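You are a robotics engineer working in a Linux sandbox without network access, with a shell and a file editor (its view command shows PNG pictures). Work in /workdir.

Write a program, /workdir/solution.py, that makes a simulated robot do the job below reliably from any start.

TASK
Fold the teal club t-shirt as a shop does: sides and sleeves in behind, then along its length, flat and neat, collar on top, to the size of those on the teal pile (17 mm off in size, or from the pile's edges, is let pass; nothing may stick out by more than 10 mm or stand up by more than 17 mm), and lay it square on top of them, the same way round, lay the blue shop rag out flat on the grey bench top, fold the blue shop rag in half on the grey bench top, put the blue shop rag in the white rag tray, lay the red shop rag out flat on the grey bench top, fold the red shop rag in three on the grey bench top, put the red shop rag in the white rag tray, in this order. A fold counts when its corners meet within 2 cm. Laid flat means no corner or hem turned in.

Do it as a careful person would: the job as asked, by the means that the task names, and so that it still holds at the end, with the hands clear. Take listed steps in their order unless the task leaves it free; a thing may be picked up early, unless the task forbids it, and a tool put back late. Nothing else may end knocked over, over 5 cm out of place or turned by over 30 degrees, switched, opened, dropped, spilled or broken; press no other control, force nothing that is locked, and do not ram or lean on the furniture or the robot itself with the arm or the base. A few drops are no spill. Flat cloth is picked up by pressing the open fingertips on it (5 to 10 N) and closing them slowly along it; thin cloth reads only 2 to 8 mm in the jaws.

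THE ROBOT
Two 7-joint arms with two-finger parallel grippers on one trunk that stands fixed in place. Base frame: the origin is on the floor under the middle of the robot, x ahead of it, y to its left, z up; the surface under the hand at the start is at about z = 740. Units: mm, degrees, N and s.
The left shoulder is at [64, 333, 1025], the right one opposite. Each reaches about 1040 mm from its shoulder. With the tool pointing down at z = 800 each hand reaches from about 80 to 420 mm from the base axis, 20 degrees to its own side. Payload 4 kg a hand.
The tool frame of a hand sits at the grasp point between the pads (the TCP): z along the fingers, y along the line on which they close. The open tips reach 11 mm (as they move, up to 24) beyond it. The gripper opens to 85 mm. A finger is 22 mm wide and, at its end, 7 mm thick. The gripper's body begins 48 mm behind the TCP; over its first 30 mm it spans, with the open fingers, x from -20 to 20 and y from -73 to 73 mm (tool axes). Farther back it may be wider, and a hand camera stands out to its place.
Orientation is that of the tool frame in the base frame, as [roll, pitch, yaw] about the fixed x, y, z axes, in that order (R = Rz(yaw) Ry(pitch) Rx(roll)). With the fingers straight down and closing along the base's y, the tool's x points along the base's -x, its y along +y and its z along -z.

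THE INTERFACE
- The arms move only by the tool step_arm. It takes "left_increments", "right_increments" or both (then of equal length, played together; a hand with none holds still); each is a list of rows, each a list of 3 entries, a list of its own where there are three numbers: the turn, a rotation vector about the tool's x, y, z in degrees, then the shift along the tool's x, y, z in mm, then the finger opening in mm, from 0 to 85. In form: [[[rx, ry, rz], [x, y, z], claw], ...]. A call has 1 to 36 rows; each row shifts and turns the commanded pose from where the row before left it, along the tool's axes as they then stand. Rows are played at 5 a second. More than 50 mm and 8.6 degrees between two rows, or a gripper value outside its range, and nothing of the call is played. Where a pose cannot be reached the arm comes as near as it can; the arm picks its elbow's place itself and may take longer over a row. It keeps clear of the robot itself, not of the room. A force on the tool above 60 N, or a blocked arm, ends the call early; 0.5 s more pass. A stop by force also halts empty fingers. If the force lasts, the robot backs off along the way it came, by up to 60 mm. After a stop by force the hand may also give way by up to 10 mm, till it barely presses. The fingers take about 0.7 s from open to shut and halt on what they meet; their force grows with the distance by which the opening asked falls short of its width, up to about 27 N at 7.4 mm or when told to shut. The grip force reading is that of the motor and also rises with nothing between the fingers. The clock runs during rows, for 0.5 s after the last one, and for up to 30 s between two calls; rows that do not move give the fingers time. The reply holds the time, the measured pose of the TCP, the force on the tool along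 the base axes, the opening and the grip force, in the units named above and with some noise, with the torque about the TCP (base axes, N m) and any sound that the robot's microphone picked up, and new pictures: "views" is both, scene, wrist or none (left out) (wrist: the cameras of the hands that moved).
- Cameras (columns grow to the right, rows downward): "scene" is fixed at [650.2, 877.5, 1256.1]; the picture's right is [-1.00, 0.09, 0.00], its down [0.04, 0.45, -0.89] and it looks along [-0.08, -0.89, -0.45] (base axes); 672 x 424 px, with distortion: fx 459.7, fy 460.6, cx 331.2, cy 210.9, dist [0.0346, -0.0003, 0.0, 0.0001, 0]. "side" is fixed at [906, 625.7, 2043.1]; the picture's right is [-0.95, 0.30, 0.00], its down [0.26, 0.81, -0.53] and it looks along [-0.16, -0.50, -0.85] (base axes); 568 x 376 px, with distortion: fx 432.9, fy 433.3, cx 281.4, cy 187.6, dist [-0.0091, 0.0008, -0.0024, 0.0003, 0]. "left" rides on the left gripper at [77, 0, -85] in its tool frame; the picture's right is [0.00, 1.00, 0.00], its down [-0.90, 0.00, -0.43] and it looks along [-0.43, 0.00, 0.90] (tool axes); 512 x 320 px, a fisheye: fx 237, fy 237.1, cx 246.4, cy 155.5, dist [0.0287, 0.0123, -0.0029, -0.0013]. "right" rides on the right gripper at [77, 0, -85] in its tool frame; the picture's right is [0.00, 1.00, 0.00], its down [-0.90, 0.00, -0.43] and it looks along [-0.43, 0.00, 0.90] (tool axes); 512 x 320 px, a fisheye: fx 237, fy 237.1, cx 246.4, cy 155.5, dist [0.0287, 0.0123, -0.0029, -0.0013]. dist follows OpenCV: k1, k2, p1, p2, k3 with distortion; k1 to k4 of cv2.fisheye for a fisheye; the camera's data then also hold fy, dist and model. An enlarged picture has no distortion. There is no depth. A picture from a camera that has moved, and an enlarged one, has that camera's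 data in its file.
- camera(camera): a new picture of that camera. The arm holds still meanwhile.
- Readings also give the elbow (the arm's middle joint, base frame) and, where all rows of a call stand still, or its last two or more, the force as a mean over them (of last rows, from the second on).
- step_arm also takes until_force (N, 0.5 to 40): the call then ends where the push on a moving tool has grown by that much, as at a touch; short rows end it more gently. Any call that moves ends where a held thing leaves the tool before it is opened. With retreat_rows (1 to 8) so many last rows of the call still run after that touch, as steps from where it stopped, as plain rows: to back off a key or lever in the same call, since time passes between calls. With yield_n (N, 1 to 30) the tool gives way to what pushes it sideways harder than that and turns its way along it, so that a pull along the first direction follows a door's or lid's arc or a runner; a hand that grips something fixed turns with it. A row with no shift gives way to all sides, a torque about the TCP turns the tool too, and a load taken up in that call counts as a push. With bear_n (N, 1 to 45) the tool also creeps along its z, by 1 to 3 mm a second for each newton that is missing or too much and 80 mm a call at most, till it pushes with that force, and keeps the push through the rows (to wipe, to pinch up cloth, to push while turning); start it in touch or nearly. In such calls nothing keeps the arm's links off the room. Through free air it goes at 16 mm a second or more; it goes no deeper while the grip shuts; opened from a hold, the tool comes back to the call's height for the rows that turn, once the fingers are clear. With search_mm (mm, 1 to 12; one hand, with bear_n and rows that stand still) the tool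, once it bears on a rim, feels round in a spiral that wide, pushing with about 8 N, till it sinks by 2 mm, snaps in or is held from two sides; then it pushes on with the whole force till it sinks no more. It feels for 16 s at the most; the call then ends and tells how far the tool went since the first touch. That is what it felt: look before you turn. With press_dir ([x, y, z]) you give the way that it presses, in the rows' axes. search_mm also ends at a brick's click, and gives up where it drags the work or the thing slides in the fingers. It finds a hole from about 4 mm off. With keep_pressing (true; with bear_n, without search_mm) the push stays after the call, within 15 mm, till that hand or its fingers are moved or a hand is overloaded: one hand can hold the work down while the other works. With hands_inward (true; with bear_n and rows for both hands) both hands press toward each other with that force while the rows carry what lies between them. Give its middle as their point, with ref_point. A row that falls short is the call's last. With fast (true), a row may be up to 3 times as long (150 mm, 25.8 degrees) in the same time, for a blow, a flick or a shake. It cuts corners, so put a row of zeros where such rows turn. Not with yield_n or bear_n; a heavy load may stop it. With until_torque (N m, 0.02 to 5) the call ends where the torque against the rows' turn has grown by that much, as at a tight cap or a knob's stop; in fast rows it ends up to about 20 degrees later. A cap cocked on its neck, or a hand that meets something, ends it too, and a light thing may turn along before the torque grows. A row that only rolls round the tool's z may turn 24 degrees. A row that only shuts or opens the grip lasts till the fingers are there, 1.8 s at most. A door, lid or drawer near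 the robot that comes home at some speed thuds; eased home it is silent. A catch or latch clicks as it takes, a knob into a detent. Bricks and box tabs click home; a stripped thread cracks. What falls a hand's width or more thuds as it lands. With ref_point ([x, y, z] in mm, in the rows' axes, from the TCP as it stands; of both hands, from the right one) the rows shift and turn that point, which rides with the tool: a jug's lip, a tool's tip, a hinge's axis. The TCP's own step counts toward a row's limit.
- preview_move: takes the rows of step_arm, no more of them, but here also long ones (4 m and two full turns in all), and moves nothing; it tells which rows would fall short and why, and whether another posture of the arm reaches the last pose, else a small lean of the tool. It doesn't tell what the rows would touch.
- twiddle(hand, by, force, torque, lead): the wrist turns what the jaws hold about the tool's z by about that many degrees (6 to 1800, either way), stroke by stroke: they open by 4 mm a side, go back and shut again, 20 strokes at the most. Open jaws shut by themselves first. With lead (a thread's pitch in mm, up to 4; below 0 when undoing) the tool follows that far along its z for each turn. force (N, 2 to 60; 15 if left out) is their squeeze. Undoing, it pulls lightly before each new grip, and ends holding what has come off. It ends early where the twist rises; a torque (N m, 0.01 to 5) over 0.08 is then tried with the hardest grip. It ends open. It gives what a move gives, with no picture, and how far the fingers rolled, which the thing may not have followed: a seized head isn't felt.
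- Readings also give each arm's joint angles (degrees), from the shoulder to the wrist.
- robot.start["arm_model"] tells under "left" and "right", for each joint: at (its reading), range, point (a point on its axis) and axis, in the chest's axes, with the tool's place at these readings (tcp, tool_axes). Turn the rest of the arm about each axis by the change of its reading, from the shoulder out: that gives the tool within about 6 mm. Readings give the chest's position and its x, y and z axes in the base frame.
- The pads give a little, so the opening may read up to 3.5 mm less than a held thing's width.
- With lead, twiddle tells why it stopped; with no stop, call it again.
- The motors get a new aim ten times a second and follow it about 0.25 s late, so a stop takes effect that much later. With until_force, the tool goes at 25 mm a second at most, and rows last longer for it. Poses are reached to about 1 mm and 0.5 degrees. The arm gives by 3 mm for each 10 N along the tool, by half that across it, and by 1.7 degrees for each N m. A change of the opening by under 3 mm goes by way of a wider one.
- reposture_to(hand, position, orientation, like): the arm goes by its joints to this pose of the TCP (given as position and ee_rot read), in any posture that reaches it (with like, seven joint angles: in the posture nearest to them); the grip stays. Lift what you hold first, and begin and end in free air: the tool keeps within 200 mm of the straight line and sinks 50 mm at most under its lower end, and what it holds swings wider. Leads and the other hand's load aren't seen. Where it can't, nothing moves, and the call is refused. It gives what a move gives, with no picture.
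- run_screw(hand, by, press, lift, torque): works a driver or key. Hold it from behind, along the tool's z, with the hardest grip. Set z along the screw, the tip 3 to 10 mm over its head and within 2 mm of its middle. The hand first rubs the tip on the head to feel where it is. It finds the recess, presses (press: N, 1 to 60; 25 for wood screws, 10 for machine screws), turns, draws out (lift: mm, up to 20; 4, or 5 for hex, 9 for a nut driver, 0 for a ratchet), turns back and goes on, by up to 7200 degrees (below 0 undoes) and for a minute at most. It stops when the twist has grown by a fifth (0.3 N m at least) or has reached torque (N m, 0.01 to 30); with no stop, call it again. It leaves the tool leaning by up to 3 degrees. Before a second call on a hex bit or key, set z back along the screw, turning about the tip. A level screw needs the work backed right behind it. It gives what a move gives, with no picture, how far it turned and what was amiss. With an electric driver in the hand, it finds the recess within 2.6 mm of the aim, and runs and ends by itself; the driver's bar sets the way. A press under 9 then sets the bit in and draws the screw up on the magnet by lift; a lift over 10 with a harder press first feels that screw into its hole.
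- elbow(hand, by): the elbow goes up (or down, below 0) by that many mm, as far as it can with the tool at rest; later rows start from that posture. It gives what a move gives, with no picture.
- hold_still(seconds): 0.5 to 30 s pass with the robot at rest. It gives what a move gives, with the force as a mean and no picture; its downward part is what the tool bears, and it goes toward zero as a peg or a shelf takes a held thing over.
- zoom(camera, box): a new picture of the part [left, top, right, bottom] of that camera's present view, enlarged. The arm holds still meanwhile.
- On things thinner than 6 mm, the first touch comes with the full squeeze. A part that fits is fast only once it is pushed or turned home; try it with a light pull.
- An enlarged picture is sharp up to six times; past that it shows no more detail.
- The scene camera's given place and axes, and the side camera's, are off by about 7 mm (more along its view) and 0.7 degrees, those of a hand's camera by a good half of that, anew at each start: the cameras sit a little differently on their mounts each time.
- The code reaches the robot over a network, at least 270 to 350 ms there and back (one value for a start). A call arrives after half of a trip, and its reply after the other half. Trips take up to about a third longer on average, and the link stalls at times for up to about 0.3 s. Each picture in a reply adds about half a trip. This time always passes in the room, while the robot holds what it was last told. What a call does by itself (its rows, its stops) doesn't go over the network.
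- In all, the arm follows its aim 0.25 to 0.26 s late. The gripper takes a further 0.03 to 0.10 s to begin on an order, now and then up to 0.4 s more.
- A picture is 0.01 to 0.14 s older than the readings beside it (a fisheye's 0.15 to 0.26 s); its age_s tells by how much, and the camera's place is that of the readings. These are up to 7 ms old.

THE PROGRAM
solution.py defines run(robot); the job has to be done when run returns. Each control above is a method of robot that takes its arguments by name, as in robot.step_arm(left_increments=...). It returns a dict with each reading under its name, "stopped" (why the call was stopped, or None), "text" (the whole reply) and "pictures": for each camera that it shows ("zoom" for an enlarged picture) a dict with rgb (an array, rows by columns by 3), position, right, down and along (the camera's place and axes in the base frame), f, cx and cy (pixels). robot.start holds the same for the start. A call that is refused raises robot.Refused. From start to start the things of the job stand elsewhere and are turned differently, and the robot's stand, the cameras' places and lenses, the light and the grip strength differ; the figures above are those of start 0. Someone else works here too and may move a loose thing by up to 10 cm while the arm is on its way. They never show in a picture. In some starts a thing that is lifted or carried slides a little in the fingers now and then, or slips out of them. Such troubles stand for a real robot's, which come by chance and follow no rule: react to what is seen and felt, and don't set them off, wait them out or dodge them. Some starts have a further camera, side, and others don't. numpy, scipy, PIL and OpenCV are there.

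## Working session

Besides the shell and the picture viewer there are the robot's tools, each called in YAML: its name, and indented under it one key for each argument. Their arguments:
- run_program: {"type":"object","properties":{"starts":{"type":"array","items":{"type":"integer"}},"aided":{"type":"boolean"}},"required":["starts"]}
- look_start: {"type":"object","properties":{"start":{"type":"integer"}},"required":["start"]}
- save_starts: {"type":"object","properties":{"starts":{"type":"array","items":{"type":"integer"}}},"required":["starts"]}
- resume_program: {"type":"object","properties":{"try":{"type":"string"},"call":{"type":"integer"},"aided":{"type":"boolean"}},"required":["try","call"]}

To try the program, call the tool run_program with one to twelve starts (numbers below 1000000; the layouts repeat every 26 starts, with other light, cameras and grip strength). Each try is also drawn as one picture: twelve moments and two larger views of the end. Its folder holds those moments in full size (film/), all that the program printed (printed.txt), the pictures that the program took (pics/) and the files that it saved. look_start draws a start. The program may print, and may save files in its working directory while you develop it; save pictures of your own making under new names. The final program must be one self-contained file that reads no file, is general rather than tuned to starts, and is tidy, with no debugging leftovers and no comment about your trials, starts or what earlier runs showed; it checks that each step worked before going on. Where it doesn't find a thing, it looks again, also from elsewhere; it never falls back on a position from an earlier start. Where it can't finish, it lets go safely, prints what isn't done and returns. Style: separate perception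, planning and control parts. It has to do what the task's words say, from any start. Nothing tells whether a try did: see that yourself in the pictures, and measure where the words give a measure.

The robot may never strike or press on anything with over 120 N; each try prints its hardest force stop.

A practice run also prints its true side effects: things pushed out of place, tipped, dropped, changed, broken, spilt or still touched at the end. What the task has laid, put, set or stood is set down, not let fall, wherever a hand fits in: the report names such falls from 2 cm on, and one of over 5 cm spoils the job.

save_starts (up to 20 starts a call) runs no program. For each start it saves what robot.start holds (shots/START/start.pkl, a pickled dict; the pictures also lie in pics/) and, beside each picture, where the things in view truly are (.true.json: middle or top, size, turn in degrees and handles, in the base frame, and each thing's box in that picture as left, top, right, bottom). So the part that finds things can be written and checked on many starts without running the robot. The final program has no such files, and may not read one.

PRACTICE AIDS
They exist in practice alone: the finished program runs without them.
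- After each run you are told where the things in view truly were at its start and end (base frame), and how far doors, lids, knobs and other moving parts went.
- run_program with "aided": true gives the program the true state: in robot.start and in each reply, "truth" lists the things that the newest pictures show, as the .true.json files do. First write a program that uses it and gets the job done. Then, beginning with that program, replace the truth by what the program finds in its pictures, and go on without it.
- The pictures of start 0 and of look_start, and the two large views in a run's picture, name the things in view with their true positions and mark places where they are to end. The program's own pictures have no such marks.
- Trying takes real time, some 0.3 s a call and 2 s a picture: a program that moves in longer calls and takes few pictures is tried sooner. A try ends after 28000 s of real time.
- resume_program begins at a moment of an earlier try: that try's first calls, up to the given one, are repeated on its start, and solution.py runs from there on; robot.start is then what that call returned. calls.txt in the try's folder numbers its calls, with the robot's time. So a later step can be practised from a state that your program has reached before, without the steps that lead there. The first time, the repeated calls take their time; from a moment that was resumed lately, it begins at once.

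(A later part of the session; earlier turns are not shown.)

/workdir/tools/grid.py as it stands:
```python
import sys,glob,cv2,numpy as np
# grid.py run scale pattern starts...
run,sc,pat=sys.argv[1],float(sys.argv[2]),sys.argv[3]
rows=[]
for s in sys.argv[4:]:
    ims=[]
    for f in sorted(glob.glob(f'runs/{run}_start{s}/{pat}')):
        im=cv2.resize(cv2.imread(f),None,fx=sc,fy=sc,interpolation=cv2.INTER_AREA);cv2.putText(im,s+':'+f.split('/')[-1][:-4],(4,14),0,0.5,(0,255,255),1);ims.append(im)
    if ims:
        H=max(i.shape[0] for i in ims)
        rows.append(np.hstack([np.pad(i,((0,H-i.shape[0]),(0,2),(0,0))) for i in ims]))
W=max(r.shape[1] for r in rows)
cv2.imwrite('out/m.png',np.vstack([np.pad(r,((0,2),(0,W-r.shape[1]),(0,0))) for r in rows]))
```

run_program:
  starts: [0,1,14,8,16,19,3,5,7,9,11,15]
  aided: true

```text
start 0: the program ran to its end; ended at 167 s after 58 calls; force stops 0; side effects: none; picture: runs/009_start0/film.png
truly, at the start (base frame, mm): teal club t-shirt middle [408.0, 25.0, 772.0], its own corners (two of the hem, then the upper outer ends) [[396.0, 103.0, 741.0], [411.0, 32.0, 741.0], [314.0, -33.0, 741.0], [479.0, 86.0, 741.0]], the middle of its top edge [393.0, -61.0, 745.0], 21% lying open; blue shop rag middle [627.0, 401.0, 756.0], its own corners [[677.0, 325.0, 741.0], [665.0, 438.0, 741.0], [523.0, 416.0, 741.0], [551.0, 303.0, 741.0]], 31% lying open; grey bench top top [610.0, -10.0, 740.0], turned -90.0 degrees; white rag tray top [341.0, -432.0, 744.0], turned -89.0 degrees; red shop rag middle [587.0, -444.0, 761.0], its own corners [[574.0, -444.0, 741.0], [520.0, -406.0, 761.0], [517.0, -448.0, 768.0], [705.0, -503.0, 752.0]], 22% lying open; white rag tray middle [341.0, -432.0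, 754.0], turned -89.0 degrees
truly, at the end (base frame, mm): teal club t-shirt middle [515.0, 4.0, 744.0], its own corners (two of the hem, then the upper outer ends) [[723.0, 172.0, 754.0], [745.0, -130.0, 751.0], [418.0, -217.0, 755.0], [385.0, 230.0, 751.0]], the middle of its top edge [318.0, -19.0, 744.0], 96% lying open; blue shop rag middle [791.0, 505.0, 749.0], its own corners [[766.0, 516.0, 760.0], [885.0, 533.0, 748.0], [773.0, 414.0, 741.0], [760.0, 386.0, 757.0]], 29% lying open; grey bench top top [610.0, -10.0, 740.0], turned -90.0 degrees; white rag tray top [341.0, -432.0, 744.0], turned -89.0 degrees; red shop rag middle [587.0, -443.0, 760.0], its own corners [[575.0, -444.0, 741.0], [524.0, -394.0, 754.0], [518.0, -446.0, 766.0], [706.0, -503.0, 752.0]], 23% lying open; folded club t-shirt middle [369.0, 433.0, 771.0], turned -77.0 degrees; folded club t-shirt middle [380.0, 445.0, 750.0], turned -80.0 degrees

start 1: the program ran to its end; ended at 39 s after 10 calls; force stops 0; side effects: none; picture: runs/009_start1/film.png
truly, at the start (base frame, mm): teal club t-shirt middle [425.0, 122.0, 772.0], its own corners (two of the hem, then the upper outer ends) [[420.0, 201.0, 741.0], [429.0, 129.0, 741.0], [327.0, 72.0, 741.0], [502.0, 178.0, 741.0]], the middle of its top edge [403.0, 38.0, 745.0], 20% lying open; blue shop rag middle [637.0, 501.0, 773.0], its own corners [[694.0, 435.0, 766.0], [668.0, 539.0, 741.0], [542.0, 518.0, 782.0], [592.0, 403.0, 742.0]], 32% lying open; grey bench top top [610.0, 90.0, 740.0], turned -90.0 degrees; white rag tray top [335.0, -296.0, 744.0], turned -86.0 degrees; red shop rag middle [587.0, -344.0, 761.0], its own corners [[575.0, -344.0, 741.0], [520.0, -306.0, 761.0], [517.0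, -348.0, 768.0], [706.0, -402.0, 752.0]], 22% lying open; white rag tray middle [335.0, -296.0, 754.0], turned -86.0 degrees
truly, at the end (base frame, mm): teal club t-shirt middle [425.0, 122.0, 772.0], its own corners (two of the hem, then the upper outer ends) [[420.0, 201.0, 741.0], [429.0, 129.0, 741.0], [327.0, 72.0, 741.0], [502.0, 178.0, 741.0]], the middle of its top edge [403.0, 38.0, 745.0], 20% lying open; blue shop rag middle [637.0, 501.0, 773.0], its own corners [[694.0, 435.0, 766.0], [668.0, 539.0, 741.0], [542.0, 518.0, 782.0], [592.0, 403.0, 742.0]], 32% lying open; grey bench top top [610.0, 90.0, 740.0], turned -90.0 degrees; white rag tray top [335.0, -296.0, 744.0], turned -86.0 degrees; red shop rag middle [587.0, -344.0, 761.0], its own corners [[575.0, -344.0, 741.0], [520.0, -306.0, 761.0], [517.0, -348.0, 768.0], [706.0, -402.0, 752.0]], 22% lying open; folded club t-shirt middle [505.0, 532.0, 771.0], turned -82.0 degrees; folded club t-shirt middle [517.0, 541.0, 750.0], turned -85.0 degrees; white rag tray middle [335.0, -296.0, 754.0], turned -86.0 degrees
       ^^^^^^^^^^^^^^^^^^^^^^^^^^^^^^^^^^^^^^^^^^^^^^^^^^^^^^
  File "solution.py", line 1117, in travel
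    raise Trouble("the hands cannot get there")
<run_path>.Trouble: the hands cannot get there

start 14: the program ran to its end; ended at 224 s after 85 calls; force stops 0; side effects: none; picture: runs/009_start14/film.png
truly, at the start (base frame, mm): teal club t-shirt middle [459.0, 107.0, 772.0], its own corners (two of the hem, then the upper outer ends) [[455.0, 186.0, 741.0], [463.0, 114.0, 741.0], [361.0, 58.0, 741.0], [536.0, 162.0, 741.0]], the middle of its top edge [437.0, 23.0, 745.0], 21% lying open; blue shop rag middle [632.0, 497.0, 758.0], its own corners [[680.0, 425.0, 742.0], [664.0, 538.0, 741.0], [535.0, 525.0, 776.0], [551.0, 403.0, 741.0]], 29% lying open; grey bench top top [610.0, 90.0, 740.0], turned -90.0 degrees; white rag tray top [413.0, -166.0, 744.0], turned 15.0 degrees; red shop rag middle [587.0, -344.0, 761.0], its own corners [[575.0, -344.0, 741.0], [520.0, -306.0, 761.0], [517.0, -348.0, 768.0], [706.0, -402.0, 752.0]], 22% lying open; white rag tray middle [413.0, -166.0, 754.0], turned 15.0 degrees
truly, at the end (base frame, mm): teal club t-shirt middle [608.0, 199.0, 743.0], its own corners (two of the hem, then the upper outer ends) [[668.0, 458.0, 752.0], [876.0, 244.0, 742.0], [698.0, -46.0, 743.0], [363.0, 302.0, 753.0]], the middle of its top edge [467.0, 67.0, 742.0], 97% lying open; blue shop rag middle [800.0, 567.0, 750.0], its own corners [[711.0, 473.0, 742.0], [848.0, 665.0, 741.0], [787.0, 552.0, 741.0], [874.0, 439.0, 746.0]], 42% lying open; grey bench top top [610.0, 90.0, 740.0], turned -90.0 degrees; white rag tray top [413.0, -166.0, 744.0], turned 15.0 degrees; red shop rag middle [587.0, -344.0, 761.0], its own corners [[575.0, -344.0, 741.0], [520.0, -306.0, 761.0], [517.0, -348.0,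 768.0], [706.0, -402.0, 752.0]], 22% lying open; white rag tray middle [413.0, -166.0, 754.0], turned 15.0 degrees

start 8: the program ran to its end; ended at 156 s after 57 calls; force stops 0; side effects: none; picture: runs/009_start8/film.png
truly, at the start (base frame, mm): teal club t-shirt middle [430.0, 137.0, 772.0], its own corners (two of the hem, then the upper outer ends) [[428.0, 216.0, 741.0], [434.0, 144.0, 741.0], [330.0, 91.0, 741.0], [509.0, 189.0, 741.0]], the middle of its top edge [405.0, 54.0, 745.0], 21% lying open; blue shop rag middle [636.0, 497.0, 765.0], its own corners [[679.0, 426.0, 741.0], [665.0, 538.0, 741.0], [529.0, 528.0, 786.0], [575.0, 391.0, 750.0]], 27% lying open; grey bench top top [610.0, 90.0, 740.0], turned -90.0 degrees; white rag tray top [328.0, -214.0, 744.0], turned 87.0 degrees; red shop rag middle [587.0, -344.0, 761.0], its own corners [[575.0, -344.0, 741.0], [520.0, -306.0, 761.0], [517.0, -348.0, 768.0], [706.0, -402.0, 752.0]], 22% lying open; white rag tray middle [328.0, -214.0, 754.0], turned 87.0 degrees
truly, at the end (base frame, mm): teal club t-shirt middle [556.0, 150.0, 745.0], its own corners (two of the hem, then the upper outer ends) [[671.0, 402.0, 745.0], [836.0, 122.0, 742.0], [548.0, -82.0, 745.0], [384.0, 284.0, 741.0]], the middle of its top edge [386.0, 48.0, 742.0], 95% lying open; blue shop rag middle [775.0, 631.0, 752.0], its own corners [[738.0, 554.0, 743.0], [848.0, 703.0, 741.0], [764.0, 632.0, 741.0], [837.0, 487.0, 741.0]], 36% lying open; grey bench top top [610.0, 90.0, 740.0], turned -90.0 degrees; white rag tray top [322.0, -216.0, 744.0], turned 87.0 degrees; red shop rag middle [585.0, -337.0, 758.0], its own corners [[571.0, -342.0, 741.0], [520.0, -300.0, 760.0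], [517.0, -337.0, 762.0], [704.0, -401.0, 757.0]], 24% lying open; white rag tray middle [322.0, -216.0, 754.0], turned 87.0 degrees

start 16: the program ran to its end; ended at 38 s after 10 calls; force stops 0; side effects: none; picture: runs/009_start16/film.png
truly, at the start (base frame, mm): teal club t-shirt middle [455.0, 164.0, 772.0], its own corners (two of the hem, then the upper outer ends) [[451.0, 243.0, 741.0], [459.0, 171.0, 741.0], [356.0, 116.0, 741.0], [533.0, 218.0, 741.0]], the middle of its top edge [432.0, 81.0, 745.0], 21% lying open; blue shop rag middle [636.0, 496.0, 764.0], its own corners [[682.0, 425.0, 744.0], [665.0, 538.0, 741.0], [531.0, 529.0, 785.0], [605.0, 402.0, 753.0]], 27% lying open; grey bench top top [610.0, 90.0, 740.0], turned -90.0 degrees; white rag tray top [334.0, -330.0, 744.0], turned -84.0 degrees; red shop rag middle [587.0, -344.0, 761.0], its own corners [[575.0, -344.0, 741.0], [520.0, -306.0, 761.0], [517.0, -348.0, 768.0], [706.0, -402.0, 752.0]], 22% lying open; white rag tray middle [334.0, -330.0, 754.0], turned -84.0 degrees
truly, at the end (base frame, mm): teal club t-shirt middle [455.0, 164.0, 772.0], its own corners (two of the hem, then the upper outer ends) [[451.0, 243.0, 741.0], [459.0, 171.0, 741.0], [356.0, 116.0, 741.0], [533.0, 218.0, 741.0]], the middle of its top edge [432.0, 81.0, 745.0], 21% lying open; blue shop rag middle [636.0, 496.0, 764.0], its own corners [[682.0, 425.0, 744.0], [665.0, 538.0, 741.0], [531.0, 529.0, 785.0], [605.0, 402.0, 753.0]], 27% lying open; grey bench top top [610.0, 90.0, 740.0], turned -90.0 degrees; white rag tray top [334.0, -330.0, 744.0], turned -84.0 degrees; red shop rag middle [587.0, -344.0, 761.0], its own corners [[575.0, -344.0, 741.0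], [520.0, -306.0, 761.0], [517.0, -348.0, 768.0], [706.0, -402.0, 752.0]], 22% lying open; folded club t-shirt middle [464.0, 480.0, 771.0], turned -77.0 degrees; folded club t-shirt middle [474.0, 492.0, 750.0], turned -80.0 degrees; white rag tray middle [334.0, -330.0, 754.0], turned -84.0 degrees
       ^^^^^^^^^^^^^^^^^^^^^^^^^^^^^^^^^^^^^^^^^^^^^^^^^^^^^^
  File "solution.py", line 1117, in travel
    raise Trouble("the hands cannot get there")
<run_path>.Trouble: the hands cannot get there

start 19: the program ran to its end; ended at 176 s after 64 calls; force stops 0; side effects: none; picture: runs/009_start19/film.png
truly, at the start (base frame, mm): teal club t-shirt middle [409.0, 120.0, 772.0], its own corners (two of the hem, then the upper outer ends) [[398.0, 198.0, 741.0], [412.0, 127.0, 741.0], [314.0, 63.0, 741.0], [481.0, 180.0, 741.0]], the middle of its top edge [392.0, 34.0, 745.0], 21% lying open; blue shop rag middle [630.0, 498.0, 758.0], its own corners [[679.0, 425.0, 742.0], [665.0, 538.0, 741.0], [531.0, 528.0, 759.0], [562.0, 396.0, 741.0]], 29% lying open; grey bench top top [610.0, 90.0, 740.0], turned -90.0 degrees; white rag tray top [340.0, -200.0, 744.0], turned -91.0 degrees; red shop rag middle [587.0, -344.0, 761.0], its own corners [[574.0, -344.0, 741.0], [520.0, -306.0, 761.0], [517.0, -348.0, 768.0], [705.0, -403.0, 752.0]], 22% lying open; white rag tray middle [340.0, -200.0, 754.0], turned -91.0 degrees
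truly, at the end (base frame, mm): teal club t-shirt middle [557.0, 198.0, 745.0], its own corners (two of the hem, then the upper outer ends) [[670.0, 445.0, 743.0], [828.0, 174.0, 742.0], [556.0, -14.0, 748.0], [394.0, 307.0, 741.0]], the middle of its top edge [386.0, 96.0, 742.0], 94% lying open; blue shop rag middle [805.0, 375.0, 754.0], its own corners [[802.0, 332.0, 741.0], [847.0, 325.0, 759.0], [767.0, 460.0, 758.0], [825.0, 457.0, 742.0]], 31% lying open; grey bench top top [610.0, 90.0, 740.0], turned -90.0 degrees; white rag tray top [340.0, -200.0, 744.0], turned -91.0 degrees; red shop rag middle [586.0, -338.0, 758.0], its own corners [[571.0, -343.0, 741.0], [519.0, -303.0, 759.0], [516.0, -333.0, 766.0], [705.0, -403.0, 756.0]], 24% lying open; white rag tray middle [340.0, -200.0, 754.0], turned -91.0 degrees

start 3: the program ran to its end; ended at 187 s after 65 calls; force stops 0; side effects: none; picture: runs/009_start3/film.png
truly, at the start (base frame, mm): teal club t-shirt middle [436.0, 49.0, 772.0], its own corners (two of the hem, then the upper outer ends) [[433.0, 128.0, 741.0], [440.0, 56.0, 741.0], [337.0, 1.0, 741.0], [514.0, 102.0, 741.0]], the middle of its top edge [412.0, -35.0, 745.0], 20% lying open; blue shop rag middle [634.0, 394.0, 762.0], its own corners [[681.0, 325.0, 743.0], [665.0, 438.0, 741.0], [538.0, 431.0, 794.0], [563.0, 297.0, 741.0]], 27% lying open; grey bench top top [610.0, -10.0, 740.0], turned -90.0 degrees; white rag tray top [334.0, -434.0, 744.0], turned -95.0 degrees; red shop rag middle [587.0, -444.0, 761.0], its own corners [[574.0, -444.0, 741.0], [520.0, -406.0, 761.0], [517.0, -448.0, 768.0], [705.0, -503.0, 752.0]], 22% lying open; white rag tray middle [334.0, -434.0, 754.0],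 turned -95.0 degrees
truly, at the end (base frame, mm): teal club t-shirt middle [821.0, -36.0, 755.0], its own corners (two of the hem, then the upper outer ends) [[913.0, -86.0, 747.0], [719.0, -41.0, 744.0], [834.0, -220.0, 742.0], [862.0, 203.0, 744.0]], the middle of its top edge [768.0, -31.0, 766.0], 36% lying open; blue shop rag middle [634.0, 394.0, 762.0], its own corners [[681.0, 325.0, 743.0], [665.0, 438.0, 741.0], [538.0, 431.0, 794.0], [563.0, 297.0, 741.0]], 27% lying open; grey bench top top [610.0, -10.0, 740.0], turned -90.0 degrees; white rag tray top [334.0, -434.0, 744.0], turned -95.0 degrees; red shop rag middle [558.0, 81.0, 750.0], its own corners [[526.0, 36.0, 741.0], [627.0, 49.0, 742.0], [549.0, 234.0, 767.0], [467.0, 56.0, 741.0]], 49% lying open; white rag tray middle [334.0, -434.0, 754.0], turned -95.0 degrees

start 5: the program ran to its end; ended at 144 s after 48 calls; force stops 0; side effects: none; picture: runs/009_start5/film.png
truly, at the start (base frame, mm): teal club t-shirt middle [407.0, 43.0, 772.0], its own corners (two of the hem, then the upper outer ends) [[400.0, 122.0, 741.0], [411.0, 50.0, 741.0], [310.0, -9.0, 741.0], [483.0, 100.0, 741.0]], the middle of its top edge [387.0, -41.0, 745.0], 21% lying open; blue shop rag middle [629.0, 398.0, 758.0], its own corners [[679.0, 325.0, 741.0], [665.0, 438.0, 741.0], [529.0, 420.0, 758.0], [556.0, 297.0, 741.0]], 29% lying open; grey bench top top [610.0, -10.0, 740.0], turned -90.0 degrees; white rag tray top [321.0, -431.0, 744.0], turned -89.0 degrees; red shop rag middle [587.0, -444.0, 761.0], its own corners [[574.0, -444.0, 741.0], [520.0, -406.0, 761.0], [517.0, -448.0, 768.0], [705.0, -503.0, 752.0]], 22% lying open; white rag tray middle [321.0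, -431.0, 754.0], turned -89.0 degrees
truly, at the end (base frame, mm): teal club t-shirt middle [821.0, -16.0, 753.0], its own corners (two of the hem, then the upper outer ends) [[903.0, -23.0, 742.0], [689.0, -68.0, 742.0], [841.0, -223.0, 746.0], [849.0, 219.0, 741.0]], the middle of its top edge [784.0, -14.0, 769.0], 39% lying open; blue shop rag middle [516.0, 94.0, 748.0], its own corners [[617.0, 8.0, 741.0], [545.0, -29.0, 764.0], [431.0, 48.0, 741.0], [535.0, 253.0, 755.0]], 51% lying open; grey bench top top [610.0, -10.0, 740.0], turned -90.0 degrees; white rag tray top [321.0, -431.0, 744.0], turned -89.0 degrees; red shop rag middle [587.0, -444.0, 761.0], its own corners [[574.0, -444.0, 741.0], [520.0, -406.0, 761.0], [517.0, -448.0, 768.0], [705.0, -503.0, 752.0]], 22% lying open; white rag tray middle [321.0, -431.0, 754.0], turned -89.0 degrees; folded club t-shirt middle [407.0, 396.0, 771.0], turned -95.0 degrees; folded club t-shirt middle [417.0, 394.0, 750.0], turned -98.0 degrees

start 7: the program ran to its end; ended at 204 s after 77 calls; force stops 0; side effects: none; picture: runs/009_start7/film.png
truly, at the start (base frame, mm): teal club t-shirt middle [444.0, 90.0, 772.0], its own corners (two of the hem, then the upper outer ends) [[439.0, 169.0, 741.0], [448.0, 97.0, 741.0], [346.0, 40.0, 741.0], [521.0, 146.0, 741.0]], the middle of its top edge [423.0, 6.0, 745.0], 20% lying open; blue shop rag middle [627.0, 451.0, 756.0], its own corners [[677.0, 375.0, 741.0], [665.0, 488.0, 741.0], [523.0, 466.0, 741.0], [551.0, 353.0, 741.0]], 31% lying open; grey bench top top [610.0, 40.0, 740.0], turned -90.0 degrees; white rag tray top [320.0, -361.0, 744.0], turned -90.0 degrees; red shop rag middle [587.0, -394.0, 761.0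], its own corners [[574.0, -394.0, 741.0], [520.0, -356.0, 761.0], [517.0, -398.0, 768.0], [705.0, -453.0, 752.0]], 22% lying open; white rag tray middle [320.0, -361.0, 754.0], turned -90.0 degrees
truly, at the end (base frame, mm): teal club t-shirt middle [820.0, -28.0, 755.0], its own corners (two of the hem, then the upper outer ends) [[903.0, -47.0, 759.0], [739.0, -42.0, 741.0], [825.0, -242.0, 753.0], [851.0, 203.0, 748.0]], the middle of its top edge [760.0, -17.0, 761.0], 35% lying open; blue shop rag middle [627.0, 451.0, 756.0], its own corners [[677.0, 375.0, 741.0], [665.0, 488.0, 741.0], [523.0, 466.0, 741.0], [551.0, 353.0, 741.0]], 31% lying open; grey bench top top [610.0, 40.0, 740.0], turned -90.0 degrees; white rag tray top [320.0, -361.0, 744.0], turned -90.0 degrees; red shop rag middle [509.0, 52.0, 746.0], its own corners [[666.0, 18.0, 745.0], [437.0, -96.0, 741.0], [544.0, -9.0, 751.0], [516.0, 237.0, 741.0]], 67% lying open; folded club t-shirt middle [379.0, 468.0, 771.0], turned -62.0 degrees; folded club t-shirt middle [385.0, 473.0, 750.0], turned -65.0 degrees

start 9: the program ran to its end; ended at 39 s after 10 calls; force stops 0; side effects: none; picture: runs/009_start9/film.png
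truly, at the start (base frame, mm): teal club t-shirt middle [431.0, 111.0, 772.0], its own corners (two of the hem, then the upper outer ends) [[419.0, 189.0, 741.0], [434.0, 118.0, 741.0], [336.0, 54.0, 741.0], [503.0, 172.0, 741.0]], the middle of its top edge [415.0, 26.0, 745.0], 21% lying open; blue shop rag middle [627.0, 501.0, 756.0], its own corners [[677.0, 425.0, 741.0], [665.0, 538.0, 741.0], [523.0, 516.0, 741.0], [551.0, 403.0, 741.0]], 31% lying open; grey bench top top [610.0, 90.0, 740.0], turned -90.0 degrees; white rag tray top [327.0, -319.0, 744.0], turned -90.0 degrees; red shop rag middle [587.0, -344.0, 761.0], its own corners [[575.0, -344.0, 741.0], [520.0, -306.0, 761.0], [517.0, -348.0, 768.0], [706.0, -402.0, 752.0]], 22% lying open; white rag tray middle [327.0, -319.0, 754.0], turned -90.0 degrees
truly, at the end (base frame, mm): teal club t-shirt middle [431.0, 111.0, 772.0], its own corners (two of the hem, then the upper outer ends) [[419.0, 189.0, 741.0], [434.0, 118.0, 741.0], [336.0, 54.0, 741.0], [503.0, 172.0, 741.0]], the middle of its top edge [415.0, 26.0, 745.0], 21% lying open; blue shop rag middle [627.0, 501.0, 756.0], its own corners [[677.0, 425.0, 741.0], [665.0, 538.0, 741.0], [523.0, 516.0, 741.0], [551.0, 403.0, 741.0]], 31% lying open; grey bench top top [610.0, 90.0, 740.0], turned -90.0 degrees; white rag tray top [327.0, -319.0, 744.0], turned -90.0 degrees; red shop rag middle [587.0, -344.0, 761.0], its own corners [[575.0, -344.0, 741.0], [520.0, -306.0, 761.0], [517.0, -348.0, 768.0], [706.0, -402.0, 752.0]], 22% lying open; folded club t-shirt middle [390.0, 484.0, 771.0], turned -85.0 degrees; white rag tray middle [327.0, -319.0, 754.0], turned -90.0 degrees
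       ^^^^^^^^^^^^^^^^^^^^^^^^^^^^^^^^^^^^^^^^^^^^^^^^^^^^^^
  File "solution.py", line 1117, in travel
    raise Trouble("the hands cannot get there")
<run_path>.Trouble: the hands cannot get there

start 11: the program ran to its end; ended at 177 s after 60 calls; force stops 0; side effects: none; picture: runs/009_start11/film.png
truly, at the start (base frame, mm): teal club t-shirt middle [435.0, 107.0, 772.0], its own corners (two of the hem, then the upper outer ends) [[425.0, 185.0, 741.0], [438.0, 114.0, 741.0], [339.0, 51.0, 741.0], [508.0, 167.0, 741.0]], the middle of its top edge [418.0, 22.0, 745.0], 20% lying open; blue shop rag middle [630.0, 498.0, 758.0], its own corners [[680.0, 426.0, 741.0], [665.0, 538.0, 741.0], [529.0, 522.0, 776.0], [560.0, 395.0, 741.0]], 30% lying open; grey bench top top [610.0, 90.0, 740.0], turned -90.0 degrees; white rag tray top [333.0, -304.0, 744.0], turned -87.0 degrees; red shop rag middle [587.0, -344.0, 761.0], its own corners [[575.0, -344.0, 741.0], [520.0, -306.0, 761.0], [517.0, -348.0, 768.0], [706.0, -402.0, 752.0]], 22% lying open; white rag tray middle [333.0, -304.0, 754.0], turned -87.0 degrees
truly, at the end (base frame, mm): teal club t-shirt middle [816.0, 14.0, 755.0], its own corners (two of the hem, then the upper outer ends) [[865.0, 22.0, 741.0], [732.0, -147.0, 742.0], [838.0, -153.0, 741.0], [852.0, 206.0, 754.0]], the middle of its top edge [897.0, -17.0, 743.0], 38% lying open; blue shop rag middle [630.0, 498.0, 758.0], its own corners [[680.0, 426.0, 741.0], [665.0, 538.0, 741.0], [529.0, 522.0, 776.0], [560.0, 395.0, 741.0]], 30% lying open; grey bench top top [610.0, 90.0, 740.0], turned -90.0 degrees; white rag tray top [333.0, -304.0, 744.0], turned -87.0 degrees; red shop rag middle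 [527.0, 76.0, 748.0], its own corners [[655.0, -3.0, 741.0], [440.0, -63.0, 741.0], [432.0, 38.0, 741.0], [556.0, 207.0, 767.0]], 59% lying open; white rag tray middle [333.0, -304.0, 754.0], turned -87.0 degrees

start 15: the program ran to its end; ended at 163 s after 60 calls; force stops 0; side effects: none; picture: runs/009_start15/film.png
truly, at the start (base frame, mm): teal club t-shirt middle [393.0, 112.0, 772.0], its own corners (two of the hem, then the upper outer ends) [[373.0, 189.0, 741.0], [395.0, 119.0, 741.0], [306.0, 44.0, 741.0], [457.0, 181.0, 741.0]], the middle of its top edge [387.0, 25.0, 745.0], 20% lying open; blue shop rag middle [639.0, 495.0, 767.0], its own corners [[680.0, 426.0, 743.0], [665.0, 538.0, 741.0], [528.0, 517.0, 782.0], [576.0, 401.0, 743.0]], 26% lying open; grey bench top top [610.0, 90.0, 740.0], turned -90.0 degrees; white rag tray top [343.0, -280.0, 744.0], turned -90.0 degrees; red shop rag middle [587.0, -344.0, 761.0], its own corners [[575.0, -344.0, 741.0], [520.0, -306.0, 761.0], [517.0, -348.0, 768.0], [706.0, -402.0, 752.0]], 22% lying open; white rag tray middle [343.0, -280.0, 754.0], turned -90.0 degrees
truly, at the end (base frame, mm): teal club t-shirt middle [812.0, -10.0, 753.0], its own corners (two of the hem, then the upper outer ends) [[889.0, 1.0, 749.0], [723.0, -49.0, 742.0], [843.0, -179.0, 741.0], [846.0, 226.0, 741.0]], the middle of its top edge [791.0, -8.0, 753.0], 40% lying open; blue shop rag middle [561.0, -36.0, 746.0], its own corners [[612.0, 16.0, 746.0], [539.0, 148.0, 741.0], [575.0, 4.0, 742.0], [563.0, -210.0, 750.0]], 65% lying open; grey bench top top [610.0, 90.0, 740.0], turned -90.0 degrees; white rag tray top [343.0, -280.0, 744.0], turned -90.0 degrees; red shop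 rag middle [587.0, -344.0, 761.0], its own corners [[575.0, -344.0, 741.0], [520.0, -306.0, 761.0], [517.0, -348.0, 768.0], [706.0, -402.0, 752.0]], 22% lying open; folded club t-shirt middle [498.0, 536.0, 771.0], turned -94.0 degrees; folded club t-shirt middle [508.0, 535.0, 750.0], turned -97.0 degrees
```

```bash
cd /workdir; python3 tools/grid.py 009 0.37 'o*.jpg' 0 14 8 19; for s in 0 14 8 19; do echo == $s; grep -v '^  #' runs/009_start$s/log.txt | cut -c1-200; done
```

```text
== 0
LOOK 1 blue t 21.7 area 22654 views 2 [[677.0, 325.0, 741.0], [665.0, 438.0, 741.0], [523.0, 416.0, 741.0], [551.0, 303.0, 741.0]] None open 0.31 top 791.0
PLAN draw_out left [699.1 373.1 771.  245.8  -0.   -0. ] -> [794.2 578.  769.4 245.8  14.2   4.8]
LOOK 2 blue t 49.4 area 21385 views 2 [[766.0, 516.0, 760.0], [885.0, 533.0, 748.0], [773.0, 414.0, 741.0], [760.0, 386.0, 757.0]] None open 0.29 top 782.0
LOOK 3 teal t 54.4 area 30478 views 2 [[396.0, 103.0, 741.0], [411.0, 32.0, 741.0], [314.0, -33.0, 741.0], [479.0, 86.0, 741.0]] [393.0, -61.0, 745.0] open 0.21 top 851.0
FIT flat 0.434 creased 0.593 False
PLAN draw_out right [488.3  97.  771.  125.9  -0.    0. ] -> [575.2 274.4 768.8 125.9  11.7  13.7]
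LOOK 4 teal t 95.7 area 68468 views 2 [[617.0, 65.0, 741.0], [526.0, -153.0, 750.0], [629.0, -173.0, 758.0], [586.0, 268.0, 741.0]] [597.0, 21.0, 770.0] open 0.45 top 790.0
FIT flat 0.567 creased 0.804 False
PLAN lay_out left [565.5 276.  771.  184.2  -0.   -0. ] -> [660.  254.  766.8 176.9   0.    0. ] right [ 625.4 -174.   771.   180.7   -0.    -0. ] -> [ 660.  -214.   766.8  173.4    0.     0. ]
SPAN 467.9015865163739 465.2768082355172
LOOK 5 teal t 125.6 area 114788 views 3 [[373.0, 198.0, 742.0], [357.0, -110.0, 742.0], [663.0, -206.0, 750.0], [676.0, 246.0, 741.0]] [624.0, 12.0, 762.0] open 0.77 top 775.0
FIT flat 0.797 creased 0.964 True
PLAN lay_out right [ 360.7 -110.5  772.1  132.5   -0.     0. ] -> [ 720.  -132.   766.8  135.7    0.     0. ] left [377.5 194.3 772.1 222.5  -0.   -0. ] -> [720.  172.  766.8 225.7   0.    0. ]
SPAN 304.0 309.4736304861599
LOOK 6 teal t 165.3 area 144167 views 3 [[723.0, 172.0, 754.0], [745.0, -130.0, 751.0], [418.0, -217.0, 755.0], [385.0, 230.0, 751.0]] [318.0, -19.0, 744.0] open 0.96 top 769.0
FIT flat 0.958 creased 0.958 False
== 14
LOOK 1 blue t 22.0 area 21912 views 2 [[680.0, 425.0, 742.0], [664.0, 538.0, 741.0], [535.0, 525.0, 776.0], [551.0, 403.0, 741.0]] None open 0.29 top 789.0
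PLAN draw_out left [698.3 554.  771.  105.3  -0.    0. ] -> [792.3 676.4 768.7 105.3  19.    9. ]
LOOK 2 blue t 49.6 area 30530 views 2 [[711.0, 474.0, 742.0], [848.0, 665.0, 741.0], [787.0, 552.0, 741.0], [874.0, 439.0, 746.0]] None open 0.41 top 771.0
LOOK 3 teal t 54.9 area 30474 views 2 [[455.0, 186.0, 741.0], [463.0, 114.0, 741.0], [361.0, 58.0, 741.0], [536.0, 162.0, 741.0]] [437.0, 23.0, 745.0] open 0.21 top 851.0
FIT flat 0.432 creased 0.608 False
PLAN draw_out left [547.7 171.9 771.  120.5  -0.    0. ] -> [ 711.6 -193.2  770.1  120.5   21.1  -16.9]
LOOK 4 teal t 82.0 area 60068 views 2 [[700.0, 99.0, 742.0], [518.0, 228.0, 753.0], [628.0, 219.0, 757.0], [746.0, -196.0, 766.0]] [611.0, -20.0, 742.0] open 0.41 top 772.0
FIT flat 0.474 creased 0.719 False
PLAN lay_out right [ 739.1 -201.3  771.   193.8   -0.    -0. ] -> [ 641.8 -150.9  766.8  196.6    0.     0. ] left [519.8 218.2 771.  202.3  -0.   -0. ] -> [398.2 270.9 766.8 205.1   0.    0. ]
SPAN 487.00009032445445 484.6718184221971
LOOK 5 teal t 108.1 area 90789 views 2 [[665.0, 162.0, 757.0], [401.0, 277.0, 756.0], [692.0, 293.0, 743.0], [641.0, -145.0, 773.0]] [742.0, 40.0, 742.0] open 0.6 top 778.0
FIT flat 0.609 creased 0.942 False
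PLAN lay_out left [714.6 216.6 772.1 286.7   0.   -0. ] -> [786.9 -17.7 770.1 190.2  18.9  -9.1] right [ 666.6 -105.7  772.1  238.3   -0.    -0. ] -> [485.5  51.4 770.1 141.7   0.   25. ]
SPAN 320.0 336.1580082023256
LOOK 6 teal t 145.6 area 137852 views 3 [[570.0, 383.0, 748.0], [873.0, 334.0, 751.0], [873.0, -12.0, 751.0], [455.0, 104.0, 772.0]] [614.0, -24.0, 742.0] open 0.9 top 776.0
FIT flat 0.940 creased 0.958 False
PLAN lay_out left [478.3  52.3 772.1 142.   -0.    0. ] -> [386.9 213.1 766.8 110.1   0.    0. ] right [789.8 -22.9 774.2 190.4  14.8   2.7] -> [613.1 -13.1 766.8 158.6   0.    0. ]
SPAN 320.0 327.921602986516
LOOK 7 teal t 182.8 area 142771 views 4 [[682.0, 452.0, 749.0], [883.0, 220.0, 747.0], [682.0, -4.0, 741.0], [372.0, 319.0, 749.0]] [457.0, 80.0, 742.0] open 0.95 top 761.0
FIT flat 0.955 creased 0.958 False
PLAN lay_out left [382.5 231.7 772.1 105.3  -0.    0. ] -> [386.9 213.1 766.8 109.1   0.    0. ] right [601.3 -17.2 772.1 153.8  -0.    0. ] -> [613.1 -13.1 766.8 157.5   0.    0. ]
SPAN 320.0 333.8144439736475
LOOK 8 teal t 222.8 area 146255 views 4 [[668.0, 458.0, 752.0], [876.0, 244.0, 742.0], [698.0, -46.0, 743.0], [363.0, 302.0, 753.0]] [467.0, 67.0, 742.0] open 0.97 top 755.0
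== 8
LOOK 1 blue t 21.1 area 22321 views 2 [[679.0, 426.0, 741.0], [665.0, 538.0, 741.0], [529.0, 528.0, 786.0], [575.0, 391.0, 750.0]] None open 0.27 top 810.0
PLAN draw_out left [701.5 549.1 771.  107.1  -0.    0. ] -> [792.3 676.4 768.6 107.1  19.    9. ]
LOOK 2 blue t 44.5 area 27172 views 2 [[738.0, 554.0, 743.0], [848.0, 703.0, 741.0], [764.0, 632.0, 741.0], [837.0, 487.0, 741.0]] None open 0.36 top 787.0
LOOK 3 teal t 49.4 area 30489 views 2 [[428.0, 216.0, 741.0], [434.0, 144.0, 741.0], [330.0, 91.0, 741.0], [509.0, 189.0, 741.0]] [405.0, 54.0, 745.0] open 0.21 top 851.0
FIT flat 0.427 creased 0.604 False
PLAN draw_out right [519.5 197.2 771.  118.7  -0.    0. ] -> [575.2 274.4 769.1 118.7  11.7  13.7]
LOOK 4 teal t 81.0 area 55166 views 2 [[637.0, 88.0, 742.0], [514.0, -149.0, 742.0], [647.0, -159.0, 758.0], [585.0, 289.0, 742.0]] [558.0, 49.0, 772.0] open 0.38 top 792.0
FIT flat 0.506 creased 0.687 False
PLAN lay_out left [571.3 303.  771.  181.6  -0.   -0. ] -> [460.  261.7 766.8 173.1   0.    0. ] right [ 642.6 -161.   771.   187.3   -0.    -0. ] -> [ 460.  -221.7  766.8  178.8    0.     0. ]
SPAN 483.3437426834728 477.5142660002097
LOOK 5 teal t 115.8 area 107217 views 3 [[729.0, 180.0, 746.0], [728.0, -133.0, 742.0], [460.0, -217.0, 749.0], [450.0, 250.0, 751.0]] [431.0, 10.0, 742.0] open 0.72 top 775.0
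FIT flat 0.737 creased 0.953 False
PLAN lay_out left [722.6 177.3 772.1 134.   -0.    0. ] -> [664.  391.6 766.8 163.4   0.    0. ] right [ 726.4 -129.5  772.1  224.    -0.    -0. ] -> [804.9 121.6 770.3 253.4  28.2  17.1]
SPAN 304.0 312.12065108287766
LOOK 6 teal t 155.2 area 143186 views 4 [[671.0, 402.0, 745.0], [836.0, 122.0, 742.0], [548.0, -82.0, 745.0], [384.0, 284.0, 741.0]] [386.0, 48.0, 742.0] open 0.95 top 777.0
FIT flat 0.935 creased 0.935 False
== 19
LOOK 1 blue t 21.3 area 22390 views 2 [[679.0, 425.0, 742.0], [665.0, 538.0, 741.0], [531.0, 528.0, 759.0], [562.0, 396.0, 741.0]] None open 0.29 top 790.0
PLAN draw_out left [700.3 545.3 771.  103.1  -0.    0. ] -> [797.5 340.  767.7 103.1   6.    0.1]
LOOK 2 blue t 48.4 area 22886 views 2 [[802.0, 332.0, 741.0], [847.0, 325.0, 759.0], [767.0, 460.0, 758.0], [825.0, 457.0, 742.0]] None open 0.31 top 791.0
LOOK 3 teal t 53.3 area 30240 views 2 [[398.0, 198.0, 741.0], [412.0, 127.0, 741.0], [314.0, 63.0, 741.0], [481.0, 180.0, 741.0]] [392.0, 34.0, 745.0] open 0.21 top 851.0
FIT flat 0.439 creased 0.592 False
PLAN draw_out right [491.  188.3 771.  123.8  -0.    0. ] -> [575.2 274.4 768.9 123.8  11.7  13.7]
LOOK 4 teal t 85.8 area 55652 views 2 [[654.0, 62.0, 742.0], [486.0, -114.0, 742.0], [646.0, -160.0, 758.0], [583.0, 294.0, 744.0]] [571.0, 45.0, 774.0] open 0.4 top 794.0
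FIT flat 0.452 creased 0.680 True
PLAN lay_out left [566.6 300.1 771.  193.3  -0.   -0. ] -> [397.1 234.9 766.8 199.    0.    0. ] right [ 642.3 -166.1  771.   188.7   -0.    -0. ] -> [ 522.9 -234.9  766.8  194.4    0.     0. ]
SPAN 486.34939421648807 483.6815557941626
LOOK 5 teal t 119.2 area 107583 views 3 [[679.0, 206.0, 756.0], [764.0, -84.0, 742.0], [509.0, -248.0, 747.0], [400.0, 207.0, 758.0]] [442.0, -34.0, 746.0] open 0.72 top 779.0
FIT flat 0.729 creased 0.942 False
PLAN lay_out left [683.1 208.  772.1 148.6  -0.    0. ] -> [644.  431.6 766.8 163.5   0.    0. ] right [759.6 -90.1 774.2 238.6   7.8  12.8] -> [785.3 161.1 770.3 253.5  27.3  18.5]
TROUBLE the fingers are empty
LOOK 6 teal t 137.7 area 108059 views 2 [[678.0, 212.0, 742.0], [765.0, -85.0, 743.0], [520.0, -246.0, 747.0], [404.0, 204.0, 756.0]] [447.0, -37.0, 744.0] open 0.73 top 776.0
FIT flat 0.738 creased 0.943 False
PLAN lay_out left [674.4 203.7 772.1 149.4  -0.    0. ] -> [644.  431.6 766.8 161.9   0.    0. ] right [762.8 -89.5 774.2 239.4   7.6  12.9] -> [785.3 161.1 770.3 251.9  27.3  18.5]
SPAN 304.0 299.70926012801283
LOOK 7 teal t 174.7 area 140785 views 4 [[670.0, 445.0, 743.0], [828.0, 174.0, 742.0], [556.0, -14.0, 748.0], [394.0, 307.0, 741.0]] [386.0, 96.0, 742.0] open 0.94 top 778.0
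FIT flat 0.934 creased 0.934 False
```

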